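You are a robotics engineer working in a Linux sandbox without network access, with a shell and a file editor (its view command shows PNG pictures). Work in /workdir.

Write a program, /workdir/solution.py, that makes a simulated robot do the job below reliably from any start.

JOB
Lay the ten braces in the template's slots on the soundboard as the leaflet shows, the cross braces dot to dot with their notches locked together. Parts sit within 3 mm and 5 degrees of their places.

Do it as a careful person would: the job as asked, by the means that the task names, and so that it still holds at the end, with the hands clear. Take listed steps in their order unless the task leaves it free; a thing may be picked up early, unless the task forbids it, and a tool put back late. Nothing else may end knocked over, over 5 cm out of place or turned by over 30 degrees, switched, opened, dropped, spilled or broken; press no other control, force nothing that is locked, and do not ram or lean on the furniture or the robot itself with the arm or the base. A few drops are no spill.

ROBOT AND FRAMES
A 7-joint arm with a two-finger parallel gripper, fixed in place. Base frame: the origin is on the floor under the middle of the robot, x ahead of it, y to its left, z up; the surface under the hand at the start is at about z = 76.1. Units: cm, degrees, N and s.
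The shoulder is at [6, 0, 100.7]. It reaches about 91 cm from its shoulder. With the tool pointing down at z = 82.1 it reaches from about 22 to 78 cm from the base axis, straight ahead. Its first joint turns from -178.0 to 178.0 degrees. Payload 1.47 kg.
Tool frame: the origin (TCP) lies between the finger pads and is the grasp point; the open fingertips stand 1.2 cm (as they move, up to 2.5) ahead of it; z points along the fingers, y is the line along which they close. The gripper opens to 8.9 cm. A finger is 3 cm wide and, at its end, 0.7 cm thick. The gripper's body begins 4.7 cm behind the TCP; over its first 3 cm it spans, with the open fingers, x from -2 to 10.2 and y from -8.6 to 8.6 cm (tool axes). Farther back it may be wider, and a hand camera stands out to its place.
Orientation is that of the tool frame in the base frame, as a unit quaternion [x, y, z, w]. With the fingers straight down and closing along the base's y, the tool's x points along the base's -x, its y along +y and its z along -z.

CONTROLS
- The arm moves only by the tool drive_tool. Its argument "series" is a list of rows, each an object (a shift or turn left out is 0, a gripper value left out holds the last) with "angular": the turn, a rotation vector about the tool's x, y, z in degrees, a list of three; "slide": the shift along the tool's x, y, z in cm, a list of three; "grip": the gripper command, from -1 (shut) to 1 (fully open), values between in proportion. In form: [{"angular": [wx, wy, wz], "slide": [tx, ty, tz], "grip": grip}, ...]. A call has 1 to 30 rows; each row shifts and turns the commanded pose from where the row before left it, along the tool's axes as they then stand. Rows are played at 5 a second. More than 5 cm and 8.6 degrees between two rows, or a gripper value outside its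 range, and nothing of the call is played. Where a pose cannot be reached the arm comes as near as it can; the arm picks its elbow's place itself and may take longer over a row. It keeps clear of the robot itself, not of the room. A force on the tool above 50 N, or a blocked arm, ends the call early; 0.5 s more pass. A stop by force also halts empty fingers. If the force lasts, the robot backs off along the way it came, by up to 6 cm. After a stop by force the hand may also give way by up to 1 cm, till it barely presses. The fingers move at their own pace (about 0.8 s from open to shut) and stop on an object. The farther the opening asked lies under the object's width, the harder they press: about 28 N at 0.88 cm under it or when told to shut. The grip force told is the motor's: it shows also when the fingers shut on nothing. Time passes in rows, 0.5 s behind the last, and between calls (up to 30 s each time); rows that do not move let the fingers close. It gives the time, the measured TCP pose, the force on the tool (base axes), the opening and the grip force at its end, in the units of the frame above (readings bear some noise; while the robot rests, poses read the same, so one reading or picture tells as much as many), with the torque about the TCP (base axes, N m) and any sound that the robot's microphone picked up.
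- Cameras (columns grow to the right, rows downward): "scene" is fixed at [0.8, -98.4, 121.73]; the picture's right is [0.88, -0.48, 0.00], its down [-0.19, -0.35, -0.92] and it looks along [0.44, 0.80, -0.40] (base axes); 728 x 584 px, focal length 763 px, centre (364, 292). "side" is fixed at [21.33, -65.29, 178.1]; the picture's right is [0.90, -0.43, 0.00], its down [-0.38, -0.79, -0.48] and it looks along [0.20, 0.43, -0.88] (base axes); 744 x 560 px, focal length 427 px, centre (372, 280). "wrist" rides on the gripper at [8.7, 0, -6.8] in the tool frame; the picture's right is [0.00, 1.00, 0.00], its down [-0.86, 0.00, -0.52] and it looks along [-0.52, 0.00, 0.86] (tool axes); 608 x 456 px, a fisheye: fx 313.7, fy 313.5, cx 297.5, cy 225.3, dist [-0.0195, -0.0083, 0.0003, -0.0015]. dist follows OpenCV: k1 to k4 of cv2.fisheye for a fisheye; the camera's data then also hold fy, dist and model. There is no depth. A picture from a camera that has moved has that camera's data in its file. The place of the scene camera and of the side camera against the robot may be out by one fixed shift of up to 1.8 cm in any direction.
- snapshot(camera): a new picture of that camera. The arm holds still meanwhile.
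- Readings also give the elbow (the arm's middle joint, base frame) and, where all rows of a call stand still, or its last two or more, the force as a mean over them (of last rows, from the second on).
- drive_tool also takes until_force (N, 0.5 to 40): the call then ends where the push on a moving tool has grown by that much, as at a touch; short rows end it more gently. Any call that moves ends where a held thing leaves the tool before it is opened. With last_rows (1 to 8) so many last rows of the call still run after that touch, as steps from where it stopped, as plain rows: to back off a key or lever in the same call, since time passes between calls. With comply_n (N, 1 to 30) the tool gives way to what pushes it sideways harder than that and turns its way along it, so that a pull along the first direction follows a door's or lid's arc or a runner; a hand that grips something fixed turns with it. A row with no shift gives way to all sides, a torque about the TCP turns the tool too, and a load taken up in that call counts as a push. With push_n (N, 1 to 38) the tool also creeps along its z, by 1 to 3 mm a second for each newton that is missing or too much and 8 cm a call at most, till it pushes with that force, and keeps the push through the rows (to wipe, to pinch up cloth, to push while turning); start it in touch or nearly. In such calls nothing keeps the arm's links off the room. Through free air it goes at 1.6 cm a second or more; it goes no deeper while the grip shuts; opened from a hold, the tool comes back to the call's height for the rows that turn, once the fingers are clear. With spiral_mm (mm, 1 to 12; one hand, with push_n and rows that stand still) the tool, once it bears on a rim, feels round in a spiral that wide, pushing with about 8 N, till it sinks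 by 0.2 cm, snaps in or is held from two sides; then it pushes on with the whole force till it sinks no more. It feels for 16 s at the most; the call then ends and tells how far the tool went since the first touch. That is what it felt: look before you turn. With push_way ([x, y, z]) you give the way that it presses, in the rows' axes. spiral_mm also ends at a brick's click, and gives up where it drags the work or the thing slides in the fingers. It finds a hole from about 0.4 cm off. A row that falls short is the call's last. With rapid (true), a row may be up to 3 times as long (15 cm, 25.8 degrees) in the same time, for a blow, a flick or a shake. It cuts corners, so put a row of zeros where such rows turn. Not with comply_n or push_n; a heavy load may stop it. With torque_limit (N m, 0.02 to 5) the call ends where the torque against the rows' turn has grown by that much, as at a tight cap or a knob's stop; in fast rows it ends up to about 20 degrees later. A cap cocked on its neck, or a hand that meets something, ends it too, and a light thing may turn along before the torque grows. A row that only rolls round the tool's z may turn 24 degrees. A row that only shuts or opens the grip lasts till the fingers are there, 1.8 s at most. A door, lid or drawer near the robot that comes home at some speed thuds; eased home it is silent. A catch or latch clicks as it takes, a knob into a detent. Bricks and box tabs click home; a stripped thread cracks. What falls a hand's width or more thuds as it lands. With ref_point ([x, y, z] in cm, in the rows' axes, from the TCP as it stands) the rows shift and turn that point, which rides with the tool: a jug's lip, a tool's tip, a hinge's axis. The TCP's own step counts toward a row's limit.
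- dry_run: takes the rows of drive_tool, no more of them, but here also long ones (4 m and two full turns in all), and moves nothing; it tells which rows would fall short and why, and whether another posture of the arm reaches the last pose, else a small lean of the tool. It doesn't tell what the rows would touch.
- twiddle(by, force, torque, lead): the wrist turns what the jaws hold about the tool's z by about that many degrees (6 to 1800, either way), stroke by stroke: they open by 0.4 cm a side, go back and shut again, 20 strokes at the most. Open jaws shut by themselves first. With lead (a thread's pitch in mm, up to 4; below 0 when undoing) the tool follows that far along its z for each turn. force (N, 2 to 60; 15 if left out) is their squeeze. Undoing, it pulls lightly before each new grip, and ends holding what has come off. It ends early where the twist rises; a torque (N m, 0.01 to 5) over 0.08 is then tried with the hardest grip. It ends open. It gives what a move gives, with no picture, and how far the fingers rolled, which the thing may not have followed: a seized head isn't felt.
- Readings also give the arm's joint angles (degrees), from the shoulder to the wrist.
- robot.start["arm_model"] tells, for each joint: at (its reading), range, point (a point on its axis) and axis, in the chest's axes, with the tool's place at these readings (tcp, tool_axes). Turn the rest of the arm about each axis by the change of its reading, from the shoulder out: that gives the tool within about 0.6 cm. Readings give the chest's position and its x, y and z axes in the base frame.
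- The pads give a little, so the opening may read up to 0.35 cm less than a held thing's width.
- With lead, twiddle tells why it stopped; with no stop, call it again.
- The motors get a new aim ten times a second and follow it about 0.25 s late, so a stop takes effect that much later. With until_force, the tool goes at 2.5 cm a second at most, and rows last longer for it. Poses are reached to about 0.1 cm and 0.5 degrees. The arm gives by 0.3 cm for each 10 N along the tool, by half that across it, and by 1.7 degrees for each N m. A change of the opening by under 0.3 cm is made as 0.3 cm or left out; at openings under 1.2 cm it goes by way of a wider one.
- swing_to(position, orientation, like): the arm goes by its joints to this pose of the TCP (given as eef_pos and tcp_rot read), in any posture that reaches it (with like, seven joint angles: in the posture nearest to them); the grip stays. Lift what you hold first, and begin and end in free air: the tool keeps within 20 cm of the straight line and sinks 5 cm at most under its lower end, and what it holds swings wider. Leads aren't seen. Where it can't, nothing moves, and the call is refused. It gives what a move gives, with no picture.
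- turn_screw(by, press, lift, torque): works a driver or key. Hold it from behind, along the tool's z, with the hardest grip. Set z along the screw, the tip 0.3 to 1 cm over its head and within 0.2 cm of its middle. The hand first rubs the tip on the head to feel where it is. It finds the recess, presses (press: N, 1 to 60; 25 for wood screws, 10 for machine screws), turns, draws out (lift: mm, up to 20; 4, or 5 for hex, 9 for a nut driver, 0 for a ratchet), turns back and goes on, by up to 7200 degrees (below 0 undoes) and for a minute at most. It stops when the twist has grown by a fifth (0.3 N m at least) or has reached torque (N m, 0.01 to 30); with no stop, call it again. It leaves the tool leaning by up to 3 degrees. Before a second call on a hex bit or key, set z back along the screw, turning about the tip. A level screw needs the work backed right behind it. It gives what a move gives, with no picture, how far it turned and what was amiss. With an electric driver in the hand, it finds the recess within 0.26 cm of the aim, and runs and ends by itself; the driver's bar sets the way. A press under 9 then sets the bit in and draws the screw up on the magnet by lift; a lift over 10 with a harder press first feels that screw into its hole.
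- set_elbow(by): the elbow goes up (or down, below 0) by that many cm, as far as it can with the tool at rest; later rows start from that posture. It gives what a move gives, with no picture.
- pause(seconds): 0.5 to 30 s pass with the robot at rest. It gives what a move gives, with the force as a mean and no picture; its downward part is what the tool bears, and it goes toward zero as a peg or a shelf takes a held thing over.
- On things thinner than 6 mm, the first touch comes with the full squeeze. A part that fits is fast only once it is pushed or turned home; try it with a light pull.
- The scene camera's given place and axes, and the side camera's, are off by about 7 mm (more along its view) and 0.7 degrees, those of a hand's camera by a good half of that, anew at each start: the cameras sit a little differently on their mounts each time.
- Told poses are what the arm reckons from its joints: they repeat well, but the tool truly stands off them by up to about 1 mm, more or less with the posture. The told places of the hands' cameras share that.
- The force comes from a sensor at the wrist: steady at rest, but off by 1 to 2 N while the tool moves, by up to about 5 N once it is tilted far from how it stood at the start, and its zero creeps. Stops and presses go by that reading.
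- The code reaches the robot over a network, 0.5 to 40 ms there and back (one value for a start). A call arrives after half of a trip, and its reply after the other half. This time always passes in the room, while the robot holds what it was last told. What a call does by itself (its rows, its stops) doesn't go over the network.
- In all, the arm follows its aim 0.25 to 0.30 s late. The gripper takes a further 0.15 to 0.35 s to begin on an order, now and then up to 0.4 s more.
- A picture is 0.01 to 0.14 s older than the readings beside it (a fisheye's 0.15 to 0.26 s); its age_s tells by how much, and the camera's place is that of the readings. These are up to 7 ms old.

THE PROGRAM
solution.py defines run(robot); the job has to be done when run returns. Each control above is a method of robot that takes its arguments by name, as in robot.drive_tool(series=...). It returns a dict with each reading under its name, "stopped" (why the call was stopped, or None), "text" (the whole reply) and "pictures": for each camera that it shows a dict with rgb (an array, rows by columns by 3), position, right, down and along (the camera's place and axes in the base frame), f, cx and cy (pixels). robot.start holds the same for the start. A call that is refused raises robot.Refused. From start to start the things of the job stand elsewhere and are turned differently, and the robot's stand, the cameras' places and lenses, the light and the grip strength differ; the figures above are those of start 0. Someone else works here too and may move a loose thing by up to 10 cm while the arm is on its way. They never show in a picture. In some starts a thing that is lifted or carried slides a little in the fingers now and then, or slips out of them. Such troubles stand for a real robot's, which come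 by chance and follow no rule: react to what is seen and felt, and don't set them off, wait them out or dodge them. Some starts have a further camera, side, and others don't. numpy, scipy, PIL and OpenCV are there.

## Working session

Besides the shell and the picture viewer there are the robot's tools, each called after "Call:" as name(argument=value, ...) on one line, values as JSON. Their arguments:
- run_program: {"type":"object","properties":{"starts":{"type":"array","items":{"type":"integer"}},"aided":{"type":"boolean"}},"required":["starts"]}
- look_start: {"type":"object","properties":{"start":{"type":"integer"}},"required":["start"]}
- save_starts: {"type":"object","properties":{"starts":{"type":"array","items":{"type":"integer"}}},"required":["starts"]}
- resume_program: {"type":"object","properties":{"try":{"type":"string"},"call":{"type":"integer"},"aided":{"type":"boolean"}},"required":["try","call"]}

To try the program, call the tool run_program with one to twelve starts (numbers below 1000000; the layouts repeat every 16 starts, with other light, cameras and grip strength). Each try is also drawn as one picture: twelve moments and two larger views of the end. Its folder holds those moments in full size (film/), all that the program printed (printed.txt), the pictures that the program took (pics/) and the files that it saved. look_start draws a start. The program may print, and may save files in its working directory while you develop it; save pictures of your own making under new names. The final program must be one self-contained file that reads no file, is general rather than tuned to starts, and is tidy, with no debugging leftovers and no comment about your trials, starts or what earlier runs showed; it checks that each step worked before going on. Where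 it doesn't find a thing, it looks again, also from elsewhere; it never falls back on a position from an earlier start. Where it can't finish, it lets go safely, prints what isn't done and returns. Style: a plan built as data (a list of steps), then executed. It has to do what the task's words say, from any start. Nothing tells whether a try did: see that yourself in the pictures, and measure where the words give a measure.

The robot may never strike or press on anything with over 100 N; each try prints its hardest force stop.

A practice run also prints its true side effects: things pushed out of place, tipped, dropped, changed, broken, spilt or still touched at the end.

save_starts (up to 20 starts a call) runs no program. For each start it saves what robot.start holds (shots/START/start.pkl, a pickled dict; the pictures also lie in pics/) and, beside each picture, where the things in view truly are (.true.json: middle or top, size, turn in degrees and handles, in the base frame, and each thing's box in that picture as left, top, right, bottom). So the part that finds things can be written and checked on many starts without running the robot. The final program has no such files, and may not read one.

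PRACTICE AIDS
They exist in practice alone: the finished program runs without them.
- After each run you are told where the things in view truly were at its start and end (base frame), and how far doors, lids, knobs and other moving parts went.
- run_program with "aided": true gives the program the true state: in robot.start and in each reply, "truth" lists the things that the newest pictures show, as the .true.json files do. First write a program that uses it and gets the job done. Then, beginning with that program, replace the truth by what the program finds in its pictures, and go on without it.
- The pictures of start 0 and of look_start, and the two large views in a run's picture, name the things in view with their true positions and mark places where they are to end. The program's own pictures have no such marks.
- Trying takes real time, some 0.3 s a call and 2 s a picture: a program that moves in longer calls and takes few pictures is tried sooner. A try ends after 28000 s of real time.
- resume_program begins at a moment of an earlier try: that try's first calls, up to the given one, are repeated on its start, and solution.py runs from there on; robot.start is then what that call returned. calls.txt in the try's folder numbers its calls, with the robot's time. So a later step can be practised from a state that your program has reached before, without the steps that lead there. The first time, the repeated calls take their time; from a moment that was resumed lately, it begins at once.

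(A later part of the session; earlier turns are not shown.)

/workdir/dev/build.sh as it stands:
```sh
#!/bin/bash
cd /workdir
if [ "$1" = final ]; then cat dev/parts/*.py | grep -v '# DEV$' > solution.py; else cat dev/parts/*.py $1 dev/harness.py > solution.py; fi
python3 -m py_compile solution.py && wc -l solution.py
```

```bash
cd /workdir && cat dev/parts/e_job.py
```

```text
# ---------------------------------------------------------------- the job

CARRY_HEIGHT = 2.4
TOUCH = 3.0


@dataclass
class Grasp:
    """A way to take a brace: the tool's pose, and how the brace then sits in the hand."""
    tool: np.ndarray
    in_hand: np.ndarray
    fit_to_lay: bool
    cost: float


def grasp_at(kind, brace, along, turn, pitch, roll):
    upright = kind.height > kind.width
    tilt = np.abs(np.sin(np.radians([pitch, roll])))
    in_hand_tip = (0.75 if upright and abs(pitch) < 7 else 0.3 if upright else 0.12) + FINGER_HALF_WIDTH * tilt[0]
    tip = in_hand_tip + kind.width / 2 * tilt[1] + (abs(pitch) >= 7 or not upright) * tilt[1]
    hand = tool_down(turn, pitch) @ rigid((0, 0, -FINGER_TIP))
    tool = brace @ rigid((along, 0, tip), (roll, 0, 0)) @ hand
    in_hand = inverse(rigid((along, 0, tip - kind.width / 2 * tilt[1])) @ hand)
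    if not upright:
        return Grasp(tool, in_hand, False, 0.5 * abs(along) + 0.2 * abs(pitch) + 2 * abs(roll))
    mark = apply(inverse(CAMERA_IN_TOOL) @ in_hand, (DOT_AT if kind.dot else kind.length / 2, 0, 0.5))
    fit_to_lay = turn == 0 and abs(pitch) < 7 and -mark[1] / mark[2] < 0.76 and abs(along) < 3.1
    if kind is BLUE:
        fit_to_lay &= along < NOTCH_AT - 2.6
    best_along = {NARROW: 2.2, WIDE: 1.2, LONG_TONE: 1.2}.get(kind, 0)
    cost = 4 * (not fit_to_lay) + 0.3 * abs(along - best_along) + 0.1 * abs(pitch) + 0.08 * abs(roll)
    return Grasp(tool, in_hand, fit_to_lay, cost)


def approach_gap(kind):
    return kind.width + 1.1


def backed_off(tool, by):
    return nudged(tool, (0, 0, -by, 0, 0, 0))


class Job:
    def __init__(self, robot):
        self.robot, self.arm = robot, Arm(robot)
        self.mount_error = np.zeros(6)
        self.board = self.room = None
        self.sightings = []
        self.seated = {}
        self.held = self.in_hand = self.marks = None
        self.lost_at = None

    # ------------------------------------------------------------ moving

    def clearance(self, joints, gap):
        """The least room between the arm, with what it holds, and the walls or the leaflet."""
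        if self.room is None:
            return np.inf
        centres, radii = self.arm.spheres(joints, gap)
        room = np.min(self.room.room_around(centres) - radii)
        if self.held:
            room = min(room, self.room.room_around(self.held_points(self.arm.forward(joints)[0])).min())
        return room

    def held_points(self, tool):
        return apply(tool @ self.in_hand, np.outer(np.linspace(-0.5, 0.5, 9), (self.held.length, 0, 0)))

    def headroom(self, joints):
        """How high the fingers, and what they hold, are over the tallest brace on the board."""
        tool = self.arm.forward(joints)[0]
        lowest = apply(tool, [(0, 0, FINGER_TIP)])
        if self.held:
            lowest = np.r_[lowest, self.held_points(tool)]
        return lowest[:, 2].min() - (USUAL_TOP if self.board is None else self.board[2, 3]) - 1.2

    def least_margin(self, stops):
        """How near the arm comes to anything on its way through these postures, if that is under 2 cm."""
        return min(min(self.clearance(joints, self.arm.gap), 2.5 * self.headroom(joints), 2.0)
                   for first, second in zip(stops, stops[1:])
                   for joints in np.linspace(first, second, 3 + int(np.abs(second - first).max() / 5)))

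    def route(self, goal):
        """Postures that lead to the goal clear of the room."""
        start = self.arm.joints

        def routes():
            yield [goal]
            middle = self.arm.forward((start + goal) / 2)[0]
            for by in (2, 5):
                yield [self.arm.posture(raised(middle, by)), goal]
            height = max(self.arm.forward(joints)[0][2, 3] for joints in (start, goal))
            free = self.arm.bearing(self.board[:, 3]) if self.board is not None else start[0]
            for radius, by in product((44, 34), (2, 10)):
                folded = self.arm.posture(level(*(self.arm.base + (radius, 0)), height + by, 0) @ DOWN)
                if folded is None:
                    continue
                first, last, *turning = (np.r_[bearing, folded[1:6], roll] for bearing, roll in (
                    (start[0], start[6]), (goal[0], goal[6]), (free, start[6]), (free, goal[6])))
                yield from ([(first + last) / 2, goal], [first, goal], [last, goal], [first, last, goal],
                            [turning[0], turning[1], goal], [first, *turning, last, goal])

        wanted = min(self.least_margin([joints, joints]) for joints in (start, goal)) - 0.3
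        best = (-np.inf, None)
        for route in routes():
            if all(joints is not None for joints in route):
                best = max(best, (self.least_margin([start, *route]), route), key=lambda pair: pair[0])
                if best[0] >= wanted:
                    break
        if best[0] < min(wanted, 0):
            raise Trouble("there is no free way for the arm")
        return best[1]

    def check(self, stopped, since):
        """Passes on why a move was stopped, unless the brace has slipped out since the tool was at that pose."""
        if self.held and self.arm.gap < 0.35:
            back = since[:3, 3] - self.arm.pose[:3, 3]
            self.held, self.lost_at = None, self.arm.pose[:3, 3] + unit(back) * min(8, np.linalg.norm(back))
            raise Trouble("it slipped out of the fingers")
        return stopped

    def move(self, *poses, **how):
        since = self.arm.pose
        return self.check(self.arm.move(*poses, **how), since)

    def swing(self, joints):
        since = self.arm.pose
        stopped = self.check(self.arm.swing(joints), since)
        if stopped:
            raise Trouble(f"the arm was stopped on its way: {stopped}")

    def carry(self, joints):
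        """Goes the way of a swing, but gently."""
        count = 2 + int(np.abs(joints - self.arm.joints).max() / 6)
        stopped = self.move(*(self.arm.forward(stop)[0] for stop in np.linspace(self.arm.joints, joints, count)[1:]), step=2.4)
        if stopped == FELL_SHORT:
            trace("fell short", self.arm.joints, joints)  # DEV
            self.swing(joints)
        elif stopped:
            raise Trouble(f"the arm was stopped on its way: {stopped}")

    def settle(self):
        self.check(self.arm.note(self.robot.pause(seconds=0.5)), self.arm.pose)

    def rise(self, height=CARRY_HEIGHT):
        """Lifts the hand, and what it holds, to at least this height over the template."""
        missing = height - 1.2 - self.headroom(self.arm.joints)
        if missing > 0.3:
            up = raised(self.arm.aim, missing)
            self.move(up if self.arm.posture(up) is not None else backed_off(self.arm.aim, missing))

    def travel(self, pose):
        goal = self.arm.posture(pose)
        if goal is None:
            raise Trouble("it is out of reach")
        self.rise()
        for joints in self.route(goal):
            (self.carry if self.held else self.swing)(joints)
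        self.settle()

    # ------------------------------------------------------------ looking

    def look(self):
        return View(self.robot.snapshot(camera="wrist")["pictures"]["wrist"], self.arm.gap, self.mount_error)

    def look_at(self, point, distance):
        """A view of the point from a pose that is reachable and clear of the room, or None."""
        bearing, options = self.arm.bearing(point), []
        for turn, pitch, roll in product((0, 45, -45, 90, -90), (30, 15, 45, 60, 0), (0, 20, -20)):
            tool = tool_down(bearing + turn, pitch, roll)
            tool[:3, 3] = point - apply(tool @ CAMERA_IN_TOOL, (0, 0, distance))
            options.append((abs(turn) / 6 + abs(pitch - 30) + abs(roll), len(options), tool))
        for _, _, tool in sorted(options):
            joints = self.arm.posture(tool)
            if joints is not None and self.clearance(joints, FULL_GAP) > 3 and self.headroom(joints) > 3:
                self.travel(tool)
                self.arm.open_wide()
                return self.look()
        return None

    def views_over(self, board):
        """Views of the whole board from several sides, one after another."""
        bearing = self.arm.bearing(board[:, 3])
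        for turn, pitch, height, inward in ((0, 28, 24, -1), (0, 0, 20, -4), (100, 12, 21, 2), (-100, 12, 21, 2)):
            self.travel(rigid((*(board[:2, 3] - inward * direction(bearing)), USUAL_TOP + height))
                        @ tool_down(bearing + turn, pitch))
            yield self.look()

    def find_board(self):
        """Finds the board, and from several sides of it how the wrist camera sits on the hand."""
        pictures = self.robot.start["pictures"]
        views = [View(pictures["wrist"], self.arm.gap)]
        fixed = [View(picture) for name, picture in pictures.items() if name != "wrist"]
        self.arm.open_wide()

        def guesses():
            yield rough_board(views[:1])
            yield rough_board(views[:1] + fixed)
            for turn in (0, -40, 40, -80, 80):
                bearing = wrapped(self.arm.bearing(views[0].tool[:, 3]) + turn)
                self.travel(rigid((*(self.arm.base + 32 * direction(bearing)), USUAL_TOP + 32)) @ tool_down(bearing, 30))
                yield rough_board([self.look()])

        for guess in guesses():
            over, share = [], 0
            for view in [] if guess is None else self.views_over(guess):
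                guess = guess if over else rough_board([view])
                if guess is None:
                    break
                over.append(view)
                guess, self.mount_error, share = fit_board(over, guess, self.mount_error)
                trace("board", guess[:3, 3], heading(guess), self.mount_error, share)  # DEV
            if share > 0.55:
                self.board = guess
                for view in views + over:
                    view.pose = nudged(view.told, self.mount_error)
                return views + over
            self.mount_error = np.zeros(6)
        raise Trouble("the template was not found")

    def survey(self, views):
        """Maps the table round the board and notes the braces on it."""
        for x, y in ((0, -16), (36, -6), (-36, -6)):
            self.room = map_room(views, self.board)
            for share in (1, 0.8, 0.6, 0.4):
                view = self.look_at(apply(self.board, (share * x, share * y, -BOARD_HEIGHT)), 42)
                if view:
                    views.append(view)
                    break
        self.room = map_room(views, self.board)
        trace("room", self.room.table[:3, 3], heading(self.room.table), self.room.half_size, self.room.open_side, self.room.leaflet is not None and (self.room.leaflet[:3, 3], heading(self.room.leaflet)))  # DEV
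        for view in views:
            self.note_braces(view)

    def note_braces(self, view):
        """Brings the list of loose braces up to date with what the view shows."""
        seated = self.braces_on_board(self.board)
        fresh, kept = sight_braces(view, self.board, self.room, seated), []
        for old in self.sightings:
            same = [new for new in fresh if new.overlaps(old, 2.5 if new.on_board or old.on_board else 1.3)]
            if not same:
                if np.logical_or(*backdrops(view, old.line(9, 0.8), self.board, self.room, seated)).mean() < 0.8:
                    kept.append(old)
            elif all(new.quality < old.quality and (new.cut or np.abs(offset(old.pose, new.pose)[:2]).max() < 1)
                     for new in same):
                fresh = [new for new in fresh if new not in same]
                kept.append(old)
            else:
                for new in same:
                    new.tries, new.looked_at = max(new.tries, old.tries), new.looked_at or old.looked_at
                    if abs(new.length - old.length) < 1.5:
                        new.kind = old.kind
        self.sightings = kept + fresh
        trace("sightings", len(kept), " ".join(f"({s.pose[0, 3]:.1f},{s.pose[1, 3]:.1f},{heading(s.pose):.0f} L{s.length:.1f}{s.dot[:1]}{'c' * s.cut}{'B' * s.on_board})" for s in fresh))  # DEV

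    def scan(self, point, distance):
        view = self.look_at(np.r_[point[:2], self.room.table[2, 3]], distance)
        if view:
            self.note_braces(view)

    def inspect(self, sighting):
        sighting.looked_at, sighting.quality = True, 0
        self.scan(sighting.pose[:, 3], 32)

    def candidates(self, kind):
        """The sightings that may be a brace of this kind, the first choice first."""
        here = self.arm.pose[:3, 3]
        return sorted((seen for seen in self.sightings if seen.misfit(kind) < 1 and seen.tries < 4),
                      key=lambda seen: (seen.tries // 2, not seen.on_board,
                                        max(seen.misfit(kind), 0.5) + 0.002 * seen.distance(here)))

    def search(self, kind):
        """Looks over the table and the board till a promising brace of this kind is known."""
        near = self.arm.pose[:3, 3] if self.lost_at is None else self.lost_at
        if self.lost_at is not None:
            self.scan(self.lost_at, 36)
            self.lost_at = None
        x, y = (np.linspace(12 - half, half - 12, 1 + int(half / 13)) for half in self.room.half_size)
        places = sorted((apply(self.room.table, (*place, 0)) for place in product(x, y)),
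                        key=lambda place: np.linalg.norm(place - near))
        places = [place for place in places if np.linalg.norm(place[:2] - self.arm.base) < 88]
        for _ in range(2 * len(places)):
            partial = [seen for seen in self.sightings if seen.cut and not seen.looked_at
                       and seen.length < kind.length + 1 and seen.dot in ("", kind.dot)]
            if any(seen.tries < 2 for seen in self.candidates(kind)) or not places:
                break
            if partial:
                self.inspect(min(partial, key=lambda seen: seen.distance(near)))
            else:
                self.scan(places.pop(0), 36)

    # ------------------------------------------------------------ taking a brace

    def finger_room(self, kind, tool, own):
        """How much room the opened fingers have from the board and the other braces."""
        across = approach_gap(kind) / 2 + 0.8
        points = apply(tool, [(x, y, FINGER_TIP) for x in (-1.5, 0, 1.5) for y in (-across, across)])
        others = [other for other in self.sightings if other is not own]
        lowest = points[:, 2].min() - self.board[2, 3]
        rooms = [np.inf]
        if lowest < -0.6:
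            rooms.append(beyond_outline(apply(inverse(self.board), points)).min() - BASE_RIM)
        elif lowest < 1.2:
            others += [Sighting(pose, seated.length) for seated, pose in self.braces_on_board(self.board)]
        return min(rooms + [other.distance(points).min() - 0.5 for other in others])

    def plan_grasp(self, kind, brace, own=None, tilts=(0, 6, -6, 12, -12, 18, -18, 23, -23)):
< truncated lines 307-382 >
...eld(self, view):
        """Notes any small slide of the brace in the fingers; tells whether there was no larger one."""
        pose = view.tool @ self.in_hand
        for spread, reaches in (([FIXED] * 6, (2,)), ((0.3, 0.02, FIXED, FIXED, FIXED, 0.1), (6, 3, 2))):
            change, miss = fit_edges([(view, self.marks, lambda values: nudged(pose, values))], spread, reaches)
            trace("  same" if len(reaches) == 1 else "  slid", change, shares_of(self.marks, miss))  # DEV
            if min(shares_of(self.marks, miss).values()) > 0.5:
                self.in_hand = nudged(self.in_hand, change)
                return abs(change[0]) < 0.15
        return False

    def take(self, kind, sighting):
        """Picks up the sighted brace if it stands or lies on the table; tells whether it can be laid like this."""
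        self.approach(kind, sighting.pose, sighting)
        self.arm.set_gap(approach_gap(kind) + 1.5)
        view = self.look()
        brace = identify(view, kind, guesses_at(sighting, kind))
        if brace is None:
            others = [other for other in KINDS if other is not kind and sighting.misfit(other) < 1]
            sighting.kind = next((other for other in others if identify(view, other, guesses_at(sighting, other)) is not None), None)
            return False
        upright = brace[2, 2] > 0.7
        shape = kind if upright else kind.on_its_side()
        to_shape = np.eye(4) if upright else inverse(toppling(kind, np.sign(brace[2, 1])))
        sighting.pose, sighting.length, sighting.cut = brace @ to_shape, kind.length, False
        grasp = self.approach(shape, sighting.pose, sighting)
        self.arm.set_gap(approach_gap(shape))
        if self.move(backed_off(grasp.tool, 6), backed_off(grasp.tool, 2.5)):
            raise Trouble("the hand did not get to it")
        again, shares = fit_on_table(self.look(), kind, brace)
        if shares["side"] < 0.6:
            self.move(backed_off(grasp.tool, 10))
            return False
        grasp.tool = again @ inverse(brace) @ grasp.tool
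        if not self.grip(shape, grasp):
            return False
        if abs(self.arm.gap - shape.width) > 0.12:
            sighting.kind = next((other for other in KINDS if sighting.misfit(other) < 1
                                  and abs(self.arm.gap - other.width) < 0.1), None)
            self.let_go()
            return False
        if upright and grasp.fit_to_lay:
            self.note_marks(self.look())
        top_side = np.sign(grasp.tool[:3, 1] @ brace[:3, 2])
        self.lift(sighting)
        if not upright and abs(self.in_hand[0, 3]) < 0.8 and abs(self.in_hand[2, 0]) < 0.12:
            self.stand_up(kind, top_side)
        return grasp.fit_to_lay

    def take_fallen(self, kind, sighting):
        """Picks up a brace that rests on other things; two views tell how it runs."""
        seen = []
        for side in (8, -8):
            view = self.look_at(apply(sighting.pose, (0, side, 0)), 27)
            same = [new for new in (sight_braces(view, self.board, self.room, self.braces_on_board(self.board))
                                    if view else []) if new.overlaps(sighting, 3)]
            if not same:
                return
            seen.append(max(same, key=lambda new: new.length))
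        start, end = triangulated(*sorted(seen, key=lambda new: -new.length))
        x, y, z = unit(end - start)
        middle = (start + end) / 2
        middle[2] = max(middle[2] - 0.65, self.room.table[2, 3])
        pose = level(*middle, np.degrees(np.arctan2(y, x))) @ rigid(turn=(0, -np.degrees(np.arcsin(z)), 0))
        trace("fallen", start, end)  # DEV
        shape = kind.on_its_side()
        grasp = self.approach(shape, pose, sighting)
        self.arm.set_gap(approach_gap(shape))
        self.move(backed_off(grasp.tool, 4))
        if self.grip(shape, grasp):
            self.lift(sighting)

    def stand_up(self, kind, top_side):
        """Turns upright a brace that is held by its foot and its top.

        The hand turns till it points upward with the foot on the lower finger. When the fingers
        open a little, the brace tips over onto that finger, and they shut on its sides.
        """
        slope = 20

        def stops(bearing):
            return [np.array([bearing, 0, 0, 115, 0, wrist, -90 * top_side]) for wrist in (65, 20, -25, -25 - slope)]

        free = [bearing for bearing in self.arm.bearing(self.board[:, 3]) + np.array([-35, 35, -25, 25, 0])
                if self.least_margin(stops(bearing)) >= 2]
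        if not free:
            raise Trouble("there is no room to turn it over")
        way = stops(min(free, key=lambda bearing: abs(bearing - self.arm.joints[0])))
        self.travel(self.arm.forward(way[0])[0])
        for joints in way[1:]:
            self.swing(joints)
        self.settle()
        trace("up", self.arm.pose, self.arm.joints)  # DEV
        self.look()  # DEV
        self.arm.set_gap(np.hypot(kind.width, kind.height) + 0.35)
        self.settle()
        self.look()  # DEV
        self.arm.set_gap(0)
        trace("turned", self.arm.gap)  # DEV
        self.look()  # DEV
        if self.arm.gap < kind.width + 0.15:
            self.in_hand = self.in_hand @ rigid((0, 0, kind.width))
        try:
            self.settle()
        finally:
            for joints in way[-2::-1]:
                self.swing(joints)

    def set_down(self, kind):
        """Puts the held brace on a free place of the table where it is easy to take."""
        here = self.arm.pose @ self.in_hand
        body = np.outer(np.linspace(-0.5, 0.5, 3 + int(kind.length)), (kind.length, 0, 0))
        span = np.arange(-60, 61, 3)
        places = sorted(product(span, span, (0, 30, -30, 60, -60, 90, -90, 135, -135)),
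                        key=lambda place: np.hypot(*place[:2]) + abs(place[2]) / 6)
        for x, y, turn in places:
            brace = level(here[0, 3] + x, here[1, 3] + y, self.room.table[2, 3], heading(here) + turn)
            points = apply(brace, body)
            if (not 30 < np.linalg.norm(brace[:2, 3] - self.arm.base) < 68
                    or self.room.edge_distances(points).min() < 4 or self.room.room_around(points).min() < 4
                    or beyond_outline(apply(inverse(self.board), points)).min() < BASE_RIM + 3
                    or any(other.distance(points).min() < 3.5 for other in self.sightings)):
                continue
            tool = brace @ inverse(self.in_hand)
            postures = [self.arm.posture(raised(tool, by)) for by in (0, BOARD_HEIGHT + CARRY_HEIGHT + 1)]
            if any(joints is None or self.clearance(joints, 2) < 1.5 for joints in postures):
                continue
            grasp = self.plan_grasp(kind, brace, tilts=(0,))
            if grasp and grasp.cost < 1.5:
                break
        else:
            raise Trouble("there is no free place on the table")
        trace("set down", brace[:3, 3], heading(brace))  # DEV
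        self.travel(raised(tool, BOARD_HEIGHT + CARRY_HEIGHT + 1))
        if not self.move(raised(tool, 2), step=0.5, force=TOUCH):
            self.move(raised(tool, -1), step=0.15, force=TOUCH)
        trace("set", offset(tool, self.arm.pose))  # DEV
        self.sightings.append(Sighting(brace, kind.length, quality=0))
        self.let_go()

    def fetch(self, kind):
        """Ends with a brace of this kind in the hand, held so that it can be laid."""
        for _ in range(8):
            self.search(kind)
            if not self.candidates(kind):
                break
            sighting = self.candidates(kind)[0]
            if sighting.on_board or sighting.tries >= 2:
                self.take_fallen(kind, sighting)
            elif self.take(kind, sighting):
                return
            if self.held:
                self.set_down(kind)
            elif sighting.kind in (None, kind):
                sighting.tries += 1
                self.inspect(sighting)
        for sighting in self.sightings:
            sighting.tries, sighting.kind = 0, None
        raise Trouble("it was not found, or could not be taken")

    # ------------------------------------------------------------ laying a brace

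    def braces_on_board(self, board):
        return [(step.kind, board @ pose) for step, pose in self.seated.items()]

    def board_as_seen(self, views, others=()):
        """The board's pose as the last of these views, all taken close together, has it."""
        def track(index, view):
            braces = self.braces_on_board(self.board) + list(others)
            if self.held:
                braces.append((self.held, view.tool @ self.in_hand))

            def place(values):
                slack = values[6 + 6 * index:12 + 6 * index] if view is not views[-1] else np.zeros(6)
                return view.pose @ inverse(nudged(view.pose, slack)) @ nudged(self.board, values)
            return view, visible_template(view, self.board, braces), place

        spread = [0.12] * 3 + [0.15] * 3 + ([0.015] * 3 + [0.04] * 3) * (len(views) - 1)
        values, miss = fit_edges([track(index, view) for index, view in enumerate(views)], spread, (5, 3, 2, 1.5))
        trace("board seen", values[:6], len(miss), round(np.mean(miss < 1), 2))  # DEV
        return nudged(self.board, values)

    def seat_of(self, step):
        """Where the brace is to end, in the board's frame; the blue one goes by the red one's notch."""
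        seat = slot_pose(step)
        if step.kind is BLUE:
            notch = apply(inverse(seat) @ self.seated[PLAN[0]], (NOTCH_AT, 0, 0))
            seat = seat @ rigid((np.clip(notch[0] - NOTCH_AT, -0.05, 0.05), np.clip(notch[1] / 2, -0.03, 0.03), 0))
        return seat

    def choose_seat(self, step):
        """The seat with the hand turned the easier way, and an offset beside it from which to look."""
        options = []
        asides = [(-5, 0)] if step.kind is FINGER else [(0, 2.2), (0, -2.2)]
        for turn, aside in product([0] if step.kind.dot else [0, 180], asides):
            seat = self.seat_of(step) @ level(0, 0, 0, turn)
            beside = rigid((*aside, SLOT_DEPTH + CARRY_HEIGHT))
            postures = [self.arm.posture(self.board @ pose @ inverse(self.in_hand)) for pose in (seat, seat @ beside)]
            if all(joints is not None for joints in postures):
                room = min(self.clearance(joints, 2) for joints in postures)
                options.append((max(0, 2 - room) + abs(postures[0][6]) / 180, len(options), seat, beside))
        if not options:
            raise Trouble("its slot is out of reach")
        return min(options)[2:]

    def lay(self, step):
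        kind = step.kind
        seat, beside = self.choose_seat(step)
        hover = kind.height / 2 + 1.1 if kind is BLUE else SLOT_DEPTH + 0.4
        self.travel(self.board @ seat @ beside @ inverse(self.in_hand))
        first = self.look()
        board = self.board_as_seen([first])

        def over(height, x=0.0, y=0.0):
            return board @ seat @ rigid((x, y, height)) @ inverse(self.in_hand)

        self.move(over(SLOT_DEPTH + CARRY_HEIGHT))
        for attempt, (x, y) in enumerate([(0, 0), (0, 0), (-0.06, 0), (0.06, 0), (0, 0.05), (0, -0.05)]):
            self.move(over(hover, x, y), step=0.5, force=5)
            for corrections_left in (3, 2, 1, 0):
                view = self.look()
                if not self.measure_held(view):
                    raise Trouble("it has slid in the fingers")
                board = self.board_as_seen([first, view])
                error = offset(board @ seat @ rigid((x, y, 0)), view.tool @ self.in_hand)
                trace("hover error", error, "ends", round(error[1] + np.radians(error[5]) * kind.length / 2, 3), round(error[1] - np.radians(error[5]) * kind.length / 2, 3), "resid", offset(self.arm.aim, view.tool))  # DEV
                at_ends = abs(error[1]) + abs(np.radians(error[5])) * kind.length / 2
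                if abs(error[0]) < 0.06 and at_ends < 0.07 or not corrections_left:
                    break
                self.move(over(hover, x, y) @ inverse(view.tool) @ self.arm.aim, step=0.5, force=5)
            self.move(raised(self.arm.aim, -error[2] - 0.3), step=0.1, force=TOUCH)
            error = offset(self.board @ seat, self.arm.pose @ self.in_hand)
            trace("DOWN", kind.name, attempt, offset(board @ seat, self.arm.pose @ self.in_hand) * (1, 1, 0, 1, 1, 1) + error * (0, 0, 1, 0, 0, 0), self.arm.reading["ft_force"], self.arm.reading["wrist_torque"])  # DEV
            if error[2] < 0.15:
                break
            self.look()  # DEV
            self.move(raised(self.arm.aim, 0.8), over(hover + 0.5, x, y))
        else:
            raise Trouble("it did not go into its slot")
        self.let_go()
        self.move(backed_off(self.arm.aim, 3.2))
        view = self.look()
        board = self.board_as_seen([view], [(kind, board @ seat)])
        pose, shares = fit_brace(view, kind, board @ seat, (0.3, 0.3, 0.03, 0.01, 0.05, 1), (5, 3, 2, 2))
        trace("seated", offset(board @ seat, pose), shares)  # DEV
        if shares["side"] < 0.6 or np.abs(offset(board @ seat, pose)[:2]).max() > 0.3:
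            self.lost_at = pose[:3, 3]
            raise Trouble("it did not stay in its slot")
        self.seated[step] = inverse(board) @ pose

    def do(self, step):
        """Fetches and lays the step's brace, anew after any trouble; tells whether it is seated."""
        for _ in range(5):
            try:
                if self.held:
                    self.set_down(step.kind)
                self.fetch(step.kind)
                self.lay(step)
                return True
            except Trouble as trouble:
                print(f"The {step.kind.name}: {trouble}.")
                trace("TROUBLE", trouble)  # DEV
        return False

    def verify(self):
        """Looks at the board from several sides and forgets each brace that is not down in its slot."""
        self.arm.open_wide()
        views = list(self.views_over(self.board))
        boards = [self.board_as_seen([view]) for view in views]
        for step, pose in list(self.seated.items()):
            def track(view, board):
                return view, brace_edges(view, step.kind, board @ pose), lambda values: nudged(board @ pose, values)

            tracks = [track(view, board) for view, board in zip(views, boards)]
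            change, miss = fit_edges(tracks, (0.3, 0.3, 0.3, 0.01, 2, 1), (6, 3, 2))
            ends = apply(inverse(slot_pose(step)) @ nudged(pose, change), [(side * step.kind.length / 2, 0, 0) for side in (1, -1)])
            trace("verify", step.kind.name, change, ends.ravel(), len(miss), round(np.mean(miss < 1), 2))  # DEV


def run(robot):
    job = Job(robot)
    job.survey(job.find_board())
    for step in PLAN:
        trace("=====", step.kind.name, job.arm.reading["time_s"])  # DEV
        if not job.do(step):
            break
    job.verify()
```

```bash
cd /workdir && sed -n 305,385p dev/parts/e_job.py; cat dev/x_tip.py dev/x_common.py; dev/build.sh
```

```text
    def plan_grasp(self, kind, brace, own=None, tilts=(0, 6, -6, 12, -12, 18, -18, 23, -23)):
        flat = kind.length / 2 - kind.taper
        alongs = [along for along in (0, 0.6, 1.2, 2.2, 3, 4.5, 6, 7.5) if along <= flat - 0.6]
        alongs += [-along for along in alongs if along]
        if kind is RED:
            alongs = [along for along in alongs if abs(along - NOTCH_AT) > 1.5]
        sides = [(brace, 0), (brace, 180) if kind.dot else (brace @ level(0, 0, 0, 180), 0)]
        grasps = [grasp_at(kind, pose, along, turn, pitch, roll)
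                  for (pose, turn), along, pitch, roll in product(sides, alongs, tilts, tilts)
                  if abs(roll) <= 18 and np.hypot(pitch, roll) < 26]
        best = None
        for grasp in sorted(grasps, key=lambda grasp: grasp.cost):
            if best and grasp.cost >= best.cost:
                break
            postures = [self.arm.posture(grasp.tool)]
            if postures[0] is None:
                continue
            postures.append(self.arm.posture(backed_off(grasp.tool, 10)))
            if postures[1] is None:
                continue
            room = min(self.clearance(joints, approach_gap(kind)) for joints in postures)
            fingers = self.finger_room(kind, grasp.tool, own)
            grasp.cost += (2 * max(0, 2 - room) + 6 * max(0, 0.6 - fingers) + 20 * (fingers < 0) + 100 * (room < 0.3)
                           + 0.05 * max(0, abs(postures[0][6]) - 135) + 0.002 * abs(postures[0][6]))
            if best is None or grasp.cost < best.cost:
                best = grasp
        return best if best and best.cost < 100 else None

    def approach(self, shape, pose, sighting):
        """Brings the hand to 10 cm over a good grasp of the shape, which it gives."""
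        grasp = self.plan_grasp(shape, pose, sighting)
        if grasp is None:
            raise Trouble("the hand cannot get at it")
        trace("grasp", round(grasp.cost, 2), grasp.fit_to_lay, offset(DOWN, grasp.in_hand), offset(grasp.tool @ grasp.in_hand, pose)[3:], self.arm.posture(grasp.tool))  # DEV
        change = np.abs(offset(self.arm.aim, backed_off(grasp.tool, 10)))
        if change[:3].max() > 3.5 or change[3:].max() > 15:
            self.travel(backed_off(grasp.tool, 10))
        return grasp

    def grip(self, shape, grasp):
        """Goes down to the grasp and shuts the fingers; tells whether they hold something."""
        upright = shape.height > shape.width
        if upright:
            blocked = self.move(backed_off(grasp.tool, 2), grasp.tool, step=0.4, force=5)
        else:
            blocked = self.move(backed_off(grasp.tool, 2.2), step=0.5, force=5)
            if not blocked and self.move(backed_off(grasp.tool, -0.3), step=0.15, force=TOUCH):
                self.move(backed_off(self.arm.aim, 0.12))
        if not blocked:
            self.arm.set_gap(0)
        trace("closed", blocked, self.arm.gap, offset(grasp.tool, self.arm.pose), self.arm.reading["ft_force"])  # DEV
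        if blocked or self.arm.gap < 0.45:
            self.move(backed_off(grasp.tool, 10))
            return False
        x, _, z = offset(grasp.tool, self.arm.pose)[:3]
        self.held, self.in_hand, self.marks = shape, inverse(rigid((x, 0, z))) @ grasp.in_hand, None
        return True

    def lift(self, sighting):
        self.sightings.remove(sighting)
        self.move(backed_off(self.arm.aim, 1), step=0.5)
        self.rise()

    def let_go(self):
        self.held = None
        self.arm.set_gap(max(1.35, self.arm.gap + 0.6))
        self.move(backed_off(self.arm.aim, 1.8), step=0.5)

    def note_marks(self, view):
        """Notes just how the part of the brace that sticks out of the fingers looks, while it is still on the table."""
        pose, shares = fit_brace(view, self.held, view.tool @ self.in_hand, (0.2, 0.1, FIXED, FIXED, FIXED, 0.4), (5, 3, 2, 2))
        trace("held", offset(view.tool @ self.in_hand, pose), shares)  # DEV
        self.in_hand = inverse(view.tool) @ pose
        marks = traced_edges(view, self.held, pose)
        self.marks = marks.only(apply(self.in_hand, marks.points)[:, 0] > FINGER_HALF_WIDTH)

    def measure_held(self, view):
        """Notes any small slide of the brace in the fingers; tells whether there was no larger one."""
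        pose = view.tool @ self.in_hand
        for spread, reaches in (([FIXED] * 6, (2,)), ((0.3, 0.02, FIXED, FIXED, FIXED, 0.1), (6, 3, 2))):

def tip_over(job, kind, way):
    job.fetch(kind)
    here = job.arm.pose @ job.in_hand
    brace = level(here[0, 3], here[1, 3], job.room.table[2, 3] + 1.0, heading(here)) @ rigid(turn=(way * 38, 0, 0))
    job.move(raised(brace @ inverse(job.in_hand), 2), brace @ inverse(job.in_hand))
    job.held = None
    job.arm.set_gap(4.5)
    job.lost_at = here[:3, 3]
    job.move(raised(job.arm.aim, 5))

def run(robot):
    job = Job(robot)
    job.survey(job.find_board())
    for step, way in ((PLAN[3], 1), (PLAN[4], -1)):
        trace("=====", step.kind.name, job.arm.reading["time_s"])
        tip_over(job, step.kind, way)
        job.search(step.kind)
        job.sightings = [s for s in job.sightings if s.misfit(step.kind) > 1 or s is job.candidates(step.kind)[0]]
        job.search = lambda kind: None
        job.do(step)
        del job.search
import numpy as np, pickle, time, os
from scipy.spatial.transform import Rotation as Rot
np.set_printoptions(suppress=True,linewidth=200)
LOG=[]
class X:
    def __init__(s,robot):
        s.r=robot; s.last=robot.start
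    def pose(s):
        return np.array(s.last['eef_pos']),Rot.from_quat(s.last['tcp_rot']).as_matrix()
    def drive(s,rows,**k):
        s.last=s.r.drive_tool(series=rows,**k); return s.last
    def rep(s,tag,p=None,R=None):
        p1,R1=s.pose(); L=s.last
        e='' if p is None else f"err {np.round(p1-p,2)} {np.round(np.degrees(Rot.from_matrix(R.T@R1).as_rotvec()),2)}"
        print(tag,p1,e,L['stopped'],L['joint angles'],L['time_s'],L['ft_force'],L['wrist_torque'],L['finger_gap'],L['finger_force'])
    def goto(s,p,R,step=3.0,grip=None,still=2,**k):
        p0,R0=s.pose(); p=np.array(p,float)
        w=Rot.from_matrix(R0.T@R).as_rotvec()
        n=int(max(1,np.ceil(np.linalg.norm(p-p0)/step),np.ceil(np.degrees(np.linalg.norm(w))/8)))
        rows=[]
        for i in range(n):
            Ri=R0@Rot.from_rotvec(w*i/n).as_matrix()
            row={'angular':list(np.degrees(w)/n),'slide':list(Ri.T@(p-p0)/n)}
            if grip is not None: row['grip']=grip
            rows.append(row)
        rows+=[{'slide':[0,0,0]}]*still
        for i in range(0,len(rows),30):
            s.drive(rows[i:i+30],**k)
            if s.last['stopped']: break
        s.rep('goto',p,R)
    def grip(s,g):
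        s.drive([{'grip':g}]); s.rep(f'grip {g}')
    def snap(s,tag,cam='wrist'):
        d=s.r.snapshot(camera=cam)
        LOG.append((tag,d,s.last))
        return d
    def save(s,name='log.pkl'):
        pickle.dump(LOG,open(name,'wb'))
def down(psi,pitch=0,roll=0):
    """psi: heading of the tool's x; pitch>0 turns the camera to look more straight down"""
    R0=np.diag([1.,-1,-1])
    return Rot.from_euler('z',psi,degrees=True).as_matrix()@R0@Rot.from_euler('YX',[pitch,roll],degrees=True).as_matrix()
CAM=np.array([8.66,0,-6.75]); ALONG=np.array([-0.517,0,0.856])
def look(target,dist,R):
    return np.array(target)-R@(CAM+ALONG*dist)
class Kin:
    def __init__(s,start):
        m=start['arm_model']; s.at=np.array(m['at']); s.pt=np.array(m['point'])+start['chest position']; s.ax=np.array(m['axis']); s.ax/=np.linalg.norm(s.ax,axis=1)[:,None]
        s.tcp=np.array(m['tcp'])+start['chest position']; s.R=Rot.from_matrix(np.array(m['tool_axes']).T).as_matrix(); s.rng=np.array(m['range'])
    def fk(s,q):
        R=np.eye(3); t=np.zeros(3); pts=[]
        for a,p,d in zip(s.ax,s.pt,np.radians(np.array(q)-s.at)):
            pts.append(R@p+t)
            Ri=Rot.from_rotvec(a*d).as_matrix(); t=t+R@(p-Ri@p); R=R@Ri
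        return R@s.tcp+t,R@s.R,np.array(pts)
    def ik(s,p,R):
        from scipy.optimize import least_squares
        az=np.degrees(np.arctan2(p[1],p[0]-6)); psi=np.degrees(np.arctan2(R[1,0],R[0,0]))
        q0=np.array([az,0,0,100,0,80,(az-psi+180)%360-180])
        def f(q):
            a,b,_=s.fk(q); return np.r_[a-p,20*Rot.from_matrix(R.T@b).as_rotvec(),q[2]*0.1]
        r=least_squares(f,q0); return r.x,np.abs(r.fun).max()
1612 solution.py
```

Call:
run_program(starts=[0,15,1,3,4,5,6,12], aided=true)

```text
start 0: the program ran to its end; ended at 488 s after 352 calls; force stops 0; side effects: none; picture: runs/017_start0/film.png
truly, at the start (base frame, cm): red-dotted cross brace middle [46.1, 29.1, 74.8], turned -7.0 degrees; blue-dotted cross brace middle [37.8, 22.1, 74.8], turned 10.0 degrees; long tone bar middle [45.5, 45.5, 74.7], turned 54.0 degrees; short tone bar middle [57.5, -46.6, 74.7], turned -170.0 degrees; wide transverse brace middle [35.1, -35.6, 74.8], turned -7.0 degrees; narrow transverse brace middle [70.9, -33.5, 74.7], turned 26.0 degrees; finger brace middle [40.3, -56.9, 74.7], turned 50.0 degrees; finger brace middle [25.9, -41.3, 74.7], turned 145.0 degrees; finger brace middle [39.9, -50.9, 74.7], turned 95.0 degrees; finger brace middle [30.3, -30.3, 74.7], turned -36.0 degrees; leaflet middle [75.8, 1.8, 87.3], turned -77.0 degrees
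truly, at the end (base frame, cm): red-dotted cross brace middle [39.1, -4.5, 76.9], turned -45.0 degrees; blue-dotted cross brace middle [43.8, -4.7, 77.8], turned -137.0 degrees; long tone bar middle [45.5, 45.5, 74.7], turned 54.0 degrees; short tone bar middle [57.5, -46.6, 74.7], turned -170.0 degrees; wide transverse brace middle [35.1, -35.6, 74.8], turned -7.0 degrees; narrow transverse brace middle [70.9, -33.5, 74.7], turned 26.0 degrees; finger brace middle [40.3, -56.9, 74.7], turned 50.0 degrees; finger brace middle [25.9, -41.3, 74.7], turned 145.0 degrees; finger brace middle [39.9, -50.9, 74.7], turned 95.0 degrees; finger brace middle [30.3, -30.3, 74.7], turned -36.0 degrees; leaflet middle [75.8, 1.8, 87.3], turned -77.0 degrees
The blue-dotted cross brace: it did not go into its slot.
The blue-dotted cross brace: it did not go into its slot.
The blue-dotted cross brace: it did not go into its slot.
The blue-dotted cross brace: it did not go into its slot.
The blue-dotted cross brace: it did not go into its slot.

start 15: the program ran to its end; ended at 481 s after 364 calls; force stops 0; side effects: none; picture: runs/017_start15/film.png
truly, at the start (base frame, cm): red-dotted cross brace middle [36.9, 23.7, 74.8], turned 177.0 degrees; blue-dotted cross brace middle [44.2, 33.4, 74.8], turned 1.0 degrees; long tone bar middle [58.7, 40.4, 74.7], turned 6.0 degrees; short tone bar middle [44.8, -52.0, 74.7], turned -46.0 degrees; wide transverse brace middle [48.0, -31.3, 74.8], turned 9.0 degrees; narrow transverse brace middle [57.0, -55.1, 74.7], turned -80.0 degrees; finger brace middle [71.2, -37.9, 74.7], turned -140.0 degrees; finger brace middle [31.1, -52.0, 74.7], turned 62.0 degrees; finger brace middle [53.7, -39.3,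 74.7], turned 72.0 degrees; finger brace middle [25.1, -25.1, 74.7], turned -14.0 degrees
truly, at the end (base frame, cm): red-dotted cross brace middle [39.2, -4.2, 76.9], turned -45.0 degrees; blue-dotted cross brace middle [43.8, -4.2, 76.9], turned -135.0 degrees; long tone bar middle [42.2, 8.1, 76.8], turned 21.0 degrees; short tone bar middle [38.0, 11.9, 76.8], turned 24.0 degrees; wide transverse brace middle [41.6, -20.2, 76.9], turned 0.0 degrees; narrow transverse brace middle [41.6, -24.5, 76.8], turned -180.0 degrees; finger brace middle [52.6, 0.0, 76.8], turned -15.0 degrees; finger brace middle [49.5, -3.1, 76.8], turned 165.0 degrees; finger brace middle [30.3, 0.0, 76.8], turned 15.0 degrees; finger brace middle [33.5, -3.1, 76.8], turned 15.0 degrees; leaflet middle [75.4, -9.5, 87.3], turned -105.0 degrees

start 1: the program ran to its end; ended at 676 s after 526 calls; force stops 0; side effects: none; picture: runs/017_start1/film.png
truly, at the start (base frame, cm): red-dotted cross brace middle [12.0, 51.3, 74.8], turned 40.0 degrees; blue-dotted cross brace middle [17.6, 64.5, 74.8], turned 48.0 degrees; long tone bar middle [6.1, 71.6, 74.7], turned -51.0 degrees; short tone bar middle [74.6, 0.1, 74.7], turned -159.0 degrees; wide transverse brace middle [67.6, 23.9, 74.8], turned 54.0 degrees; narrow transverse brace middle [53.2, 0.0, 74.7], turned -13.0 degrees; finger brace middle [78.7, 22.2, 74.7], turned 8.0 degrees; finger brace middle [28.8, 21.5, 74.7], turned 31.0 degrees; finger brace middle [50.8, 10.7, 74.7], turned -155.0 degrees; finger brace middle [34.0, 14.6, 74.7], turned -51.0 degrees
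truly, at the end (base frame, cm): red-dotted cross brace middle [34.3, 35.3, 76.9], turned 0.0 degrees; blue-dotted cross brace middle [37.5, 38.6, 76.9], turned -90.0 degrees; long tone bar middle [27.6, 46.2, 76.8], turned 66.0 degrees; short tone bar middle [21.9, 45.9, 76.8], turned -112.0 degrees; wide transverse brace middle [47.1, 25.7, 76.9], turned 45.0 degrees; narrow transverse brace middle [50.2, 22.8, 76.8], turned 45.0 degrees; finger brace middle [40.7, 47.9, 76.8], turned 30.0 degrees; finger brace middle [29.4, 32.2, 76.8], turned 61.0 degrees; finger brace middle [40.7, 43.5, 76.8], turned -150.0 degrees; finger brace middle [25.1, 32.2, 76.8], turned 61.0 degrees; leaflet middle [60.1, 61.1, 87.3], turned -30.0 degrees
The finger brace: it did not go into its slot.
The finger brace: it did not go into its slot.
The finger brace: it did not go into its slot.
The narrow transverse brace: it slipped out of the fingers.

start 3: the program ran to its end; ended at 516 s after 386 calls; force stops 0; side effects: none; picture: runs/017_start3/film.png
truly, at the start (base frame, cm): red-dotted cross brace middle [49.1, 32.2, 74.8], turned -1.0 degrees; blue-dotted cross brace middle [53.4, 39.3, 74.8], turned 6.0 degrees; long tone bar middle [64.5, 52.6, 74.7], turned 96.0 degrees; short tone bar middle [44.4, -29.8, 74.7], turned -164.0 degrees; wide transverse brace middle [66.7, -29.5, 74.8], turned -147.0 degrees; narrow transverse brace middle [48.6, -39.9, 74.7], turned -7.0 degrees; finger brace middle [29.8, -3.0, 74.7], turned -31.0 degrees; finger brace middle [32.4, -21.3, 74.7], turned 107.0 degrees; finger brace middle [68.3, -42.4, 74.7], turned 124.0 degrees; finger brace middle [30.3, -43.4, 74.7], turned 87.0 degrees; leaflet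 middle [80.3, 1.4, 87.3], turned -79.0 degrees
truly, at the end (base frame, cm): red-dotted cross brace middle [44.2, 5.7, 76.9], turned -45.0 degrees; blue-dotted cross brace middle [48.8, 5.8, 76.9], turned -135.0 degrees; long tone bar middle [47.2, 18.1, 76.8], turned -159.0 degrees; short tone bar middle [43.0, 21.9, 76.8], turned -157.0 degrees; wide transverse brace middle [46.6, -10.2, 76.9], turned 180.0 degrees; narrow transverse brace middle [46.5, -14.5, 76.8], turned 0.0 degrees; finger brace middle [38.6, 7.0, 76.8], turned 15.0 degrees; finger brace middle [35.5, 10.1, 76.8], turned -165.0 degrees; finger brace middle [54.6, 6.9, 76.8], turned 165.0 degrees; finger brace middle [57.6, 10.0, 76.8], turned 165.0 degrees; leaflet middle [80.3, 1.4, 87.3], turned -79.0 degrees
The red-dotted cross brace: it did not go into its slot.

start 4: the program ran to its end; ended at 917 s after 719 calls; force stops 0; side effects: none; picture: runs/017_start4/film.png
truly, at the start (base frame, cm): red-dotted cross brace middle [24.0, 50.3, 74.8], turned 45.0 degrees; blue-dotted cross brace middle [19.1, 51.8, 74.8], turned 45.0 degrees; long tone bar middle [19.3, 70.9, 74.7], turned -79.0 degrees; short tone bar middle [83.2, 13.4, 74.7], turned -153.0 degrees; wide transverse brace middle [65.4, 10.8, 74.8], turned 40.0 degrees; narrow transverse brace middle [59.8, -3.3, 74.7], turned -51.0 degrees; finger brace middle [36.0, 14.5, 74.7], turned -80.0 degrees; finger brace middle [56.9, -7.6, 74.7], turned 159.0 degrees; finger brace middle [41.6, 6.6, 74.7], turned 153.0 degrees; finger brace middle [82.6, 3.6, 74.7], turned -55.0 degrees
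truly, at the end (base frame, cm): red-dotted cross brace middle [41.3, 28.3, 76.9], turned 0.0 degrees; blue-dotted cross brace middle [44.5, 31.5, 76.9], turned -90.0 degrees; long tone bar middle [34.6, 39.1, 76.8], turned -114.0 degrees; short tone bar middle [29.0, 38.8, 76.8], turned -111.0 degrees; wide transverse brace middle [54.2, 18.6, 76.9], turned 45.0 degrees; narrow transverse brace middle [57.3, 15.7, 76.8], turned 45.0 degrees; finger brace middle [36.4, 25.1, 76.8], turned -119.0 degrees; finger brace middle [47.8, 36.5, 76.8], turned -150.0 degrees; finger brace middle [32.1, 25.2, 76.8], turned -120.0 degrees; finger brace middle [47.8, 40.8, 76.8], turned 31.0 degrees; leaflet middle [66.9, 45.2, 87.3], turned -48.0 degrees
The finger brace: it did not go into its slot.
The finger brace: it did not go into its slot.
The finger brace: it did not go into its slot.
The finger brace: it did not go into its slot.
The finger brace: it did not go into its slot.
The finger brace: it did not go into its slot.

start 5: the program ran to its end; ended at 990 s after 736 calls; force stops 0; side effects: none; picture: runs/017_start5/film.png
truly, at the start (base frame, cm): red-dotted cross brace middle [42.1, 18.2, 74.8], turned -172.0 degrees; blue-dotted cross brace middle [41.0, 24.1, 74.8], turned -3.0 degrees; long tone bar middle [54.3, 35.0, 74.7], turned -36.0 degrees; short tone bar middle [56.1, -57.4, 74.7], turned -120.0 degrees; wide transverse brace middle [49.5, -37.8, 74.8], turned 2.0 degrees; narrow transverse brace middle [66.9, -49.8, 74.7], turned 103.0 degrees; finger brace middle [37.6, -44.4, 74.7], turned -84.0 degrees; finger brace middle [28.2, -45.8, 74.7], turned -88.0 degrees; finger brace middle [41.4, -47.1, 74.7], turned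 72.0 degrees; finger brace middle [25.2, -38.8, 74.7], turned 77.0 degrees; leaflet middle [76.8, -18.8, 87.3], turned -84.0 degrees
truly, at the end (base frame, cm): red-dotted cross brace middle [39.2, -9.3, 76.9], turned -45.0 degrees; blue-dotted cross brace middle [43.8, -9.3, 76.9], turned -135.0 degrees; long tone bar middle [42.1, 3.1, 76.8], turned 21.0 degrees; short tone bar middle [37.9, 6.8, 76.8], turned 23.0 degrees; wide transverse brace middle [49.5, -37.8, 74.8], turned 2.0 degrees; narrow transverse brace middle [67.1, -49.8, 74.7], turned 103.0 degrees; finger brace middle [30.4, -5.0, 76.8], turned 15.0 degrees; finger brace middle [49.6, -8.1, 76.8], turned -15.0 degrees; finger brace middle [52.5, -5.0, 76.8], turned 165.0 degrees; finger brace middle [33.6, -8.0, 76.8], turned -165.0 degrees; leaflet middle [76.8, -18.8, 87.3], turned -84.0 degrees
The finger brace: it did not go into its slot.
The finger brace: it did not go into its slot.
The finger brace: it did not go into its slot.
The finger brace: it did not go into its slot.
The finger brace: it did not go into its slot.
The finger brace: it did not go into its slot.
The finger brace: it did not go into its slot.
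The finger brace: it did not go into its slot.

start 6: the program ran to its end; ended at 533 s after 394 calls; force stops 0; side effects: none; picture: runs/017_start6/film.png
truly, at the start (base frame, cm): red-dotted cross brace middle [21.6, 62.7, 74.8], turned 40.0 degrees; blue-dotted cross brace middle [16.6, 67.0, 74.8], turned -133.0 degrees; long tone bar middle [4.9, 73.1, 74.7], turned -72.0 degrees; short tone bar middle [76.1, -2.0, 74.7], turned -159.0 degrees; wide transverse brace middle [78.0, 32.3, 74.8], turned -128.0 degrees; narrow transverse brace middle [69.9, 14.5, 74.7], turned 41.0 degrees; finger brace middle [31.0, 24.3, 74.7], turned -72.0 degrees; finger brace middle [56.5, 16.4, 74.7], turned -153.0 degrees; finger brace middle [53.3, 2.8, 74.7], turned -59.0 degrees; finger brace middle [67.0, 29.5, 74.7], turned -123.0 degrees
truly, at the end (base frame, cm): red-dotted cross brace middle [37.8, 38.9, 76.9], turned 0.0 degrees; blue-dotted cross brace middle [41.0, 42.1, 76.9], turned -90.0 degrees; long tone bar middle [31.1, 49.7, 76.8], turned -114.0 degrees; short tone bar middle [25.5, 49.4, 76.8], turned -111.0 degrees; wide transverse brace middle [50.7, 29.2, 76.9], turned 45.0 degrees; narrow transverse brace middle [53.6, 26.2, 76.8], turned 45.0 degrees; finger brace middle [32.9, 35.8, 76.8], turned -120.0 degrees; finger brace middle [28.6, 35.8, 76.8], turned -120.0 degrees; finger brace middle [44.2, 51.4, 76.8], turned 30.0 degrees; finger brace middle [44.3, 47.1, 76.8], turned -150.0 degrees; leaflet middle [68.5, 62.6, 87.3], turned -41.0 degrees
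The finger brace: it did not go into its slot.

start 12: the program ran to its end; ended at 607 s after 465 calls; force stops 0; side effects: none; picture: runs/017_start12/film.png
truly, at the start (base frame, cm): red-dotted cross brace middle [45.6, 47.3, 74.8], turned -166.0 degrees; blue-dotted cross brace middle [48.2, 28.0, 74.8], turned 4.0 degrees; long tone bar middle [54.1, 23.3, 74.7], turned -2.0 degrees; short tone bar middle [63.7, -43.7, 74.7], turned 6.0 degrees; wide transverse brace middle [48.6, -33.6, 74.8], turned -7.0 degrees; narrow transverse brace middle [58.8, -56.1, 74.7], turned -90.0 degrees; finger brace middle [41.9, -43.6, 74.7], turned -164.0 degrees; finger brace middle [29.9, -13.2, 74.7], turned 115.0 degrees; finger brace middle [36.1, -51.7, 74.7], turned -178.0 degrees; finger brace middle [53.1, -43.0, 74.7], turned -77.0 degrees
truly, at the end (base frame, cm): red-dotted cross brace middle [44.2, -4.2, 76.9], turned -45.0 degrees; blue-dotted cross brace middle [48.7, -4.3, 76.9], turned -135.0 degrees; long tone bar middle [47.1, 8.1, 76.8], turned 21.0 degrees; short tone bar middle [43.0, 11.9, 76.8], turned 23.0 degrees; wide transverse brace middle [46.6, -20.2, 76.9], turned 0.0 degrees; narrow transverse brace middle [46.6, -24.5, 76.8], turned 180.0 degrees; finger brace middle [54.6, -3.0, 76.8], turned 166.0 degrees; finger brace middle [38.5, -3.0, 76.8], turned -164.0 degrees; finger brace middle [57.7, 0.0, 76.8], turned 165.0 degrees; finger brace middle [35.5, 0.0, 76.8], turned 16.0 degrees; leaflet middle [83.5, -5.4, 87.3], turned -71.0 degrees
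The finger brace: it did not go into its slot.
The narrow transverse brace: it did not go into its slot.
```

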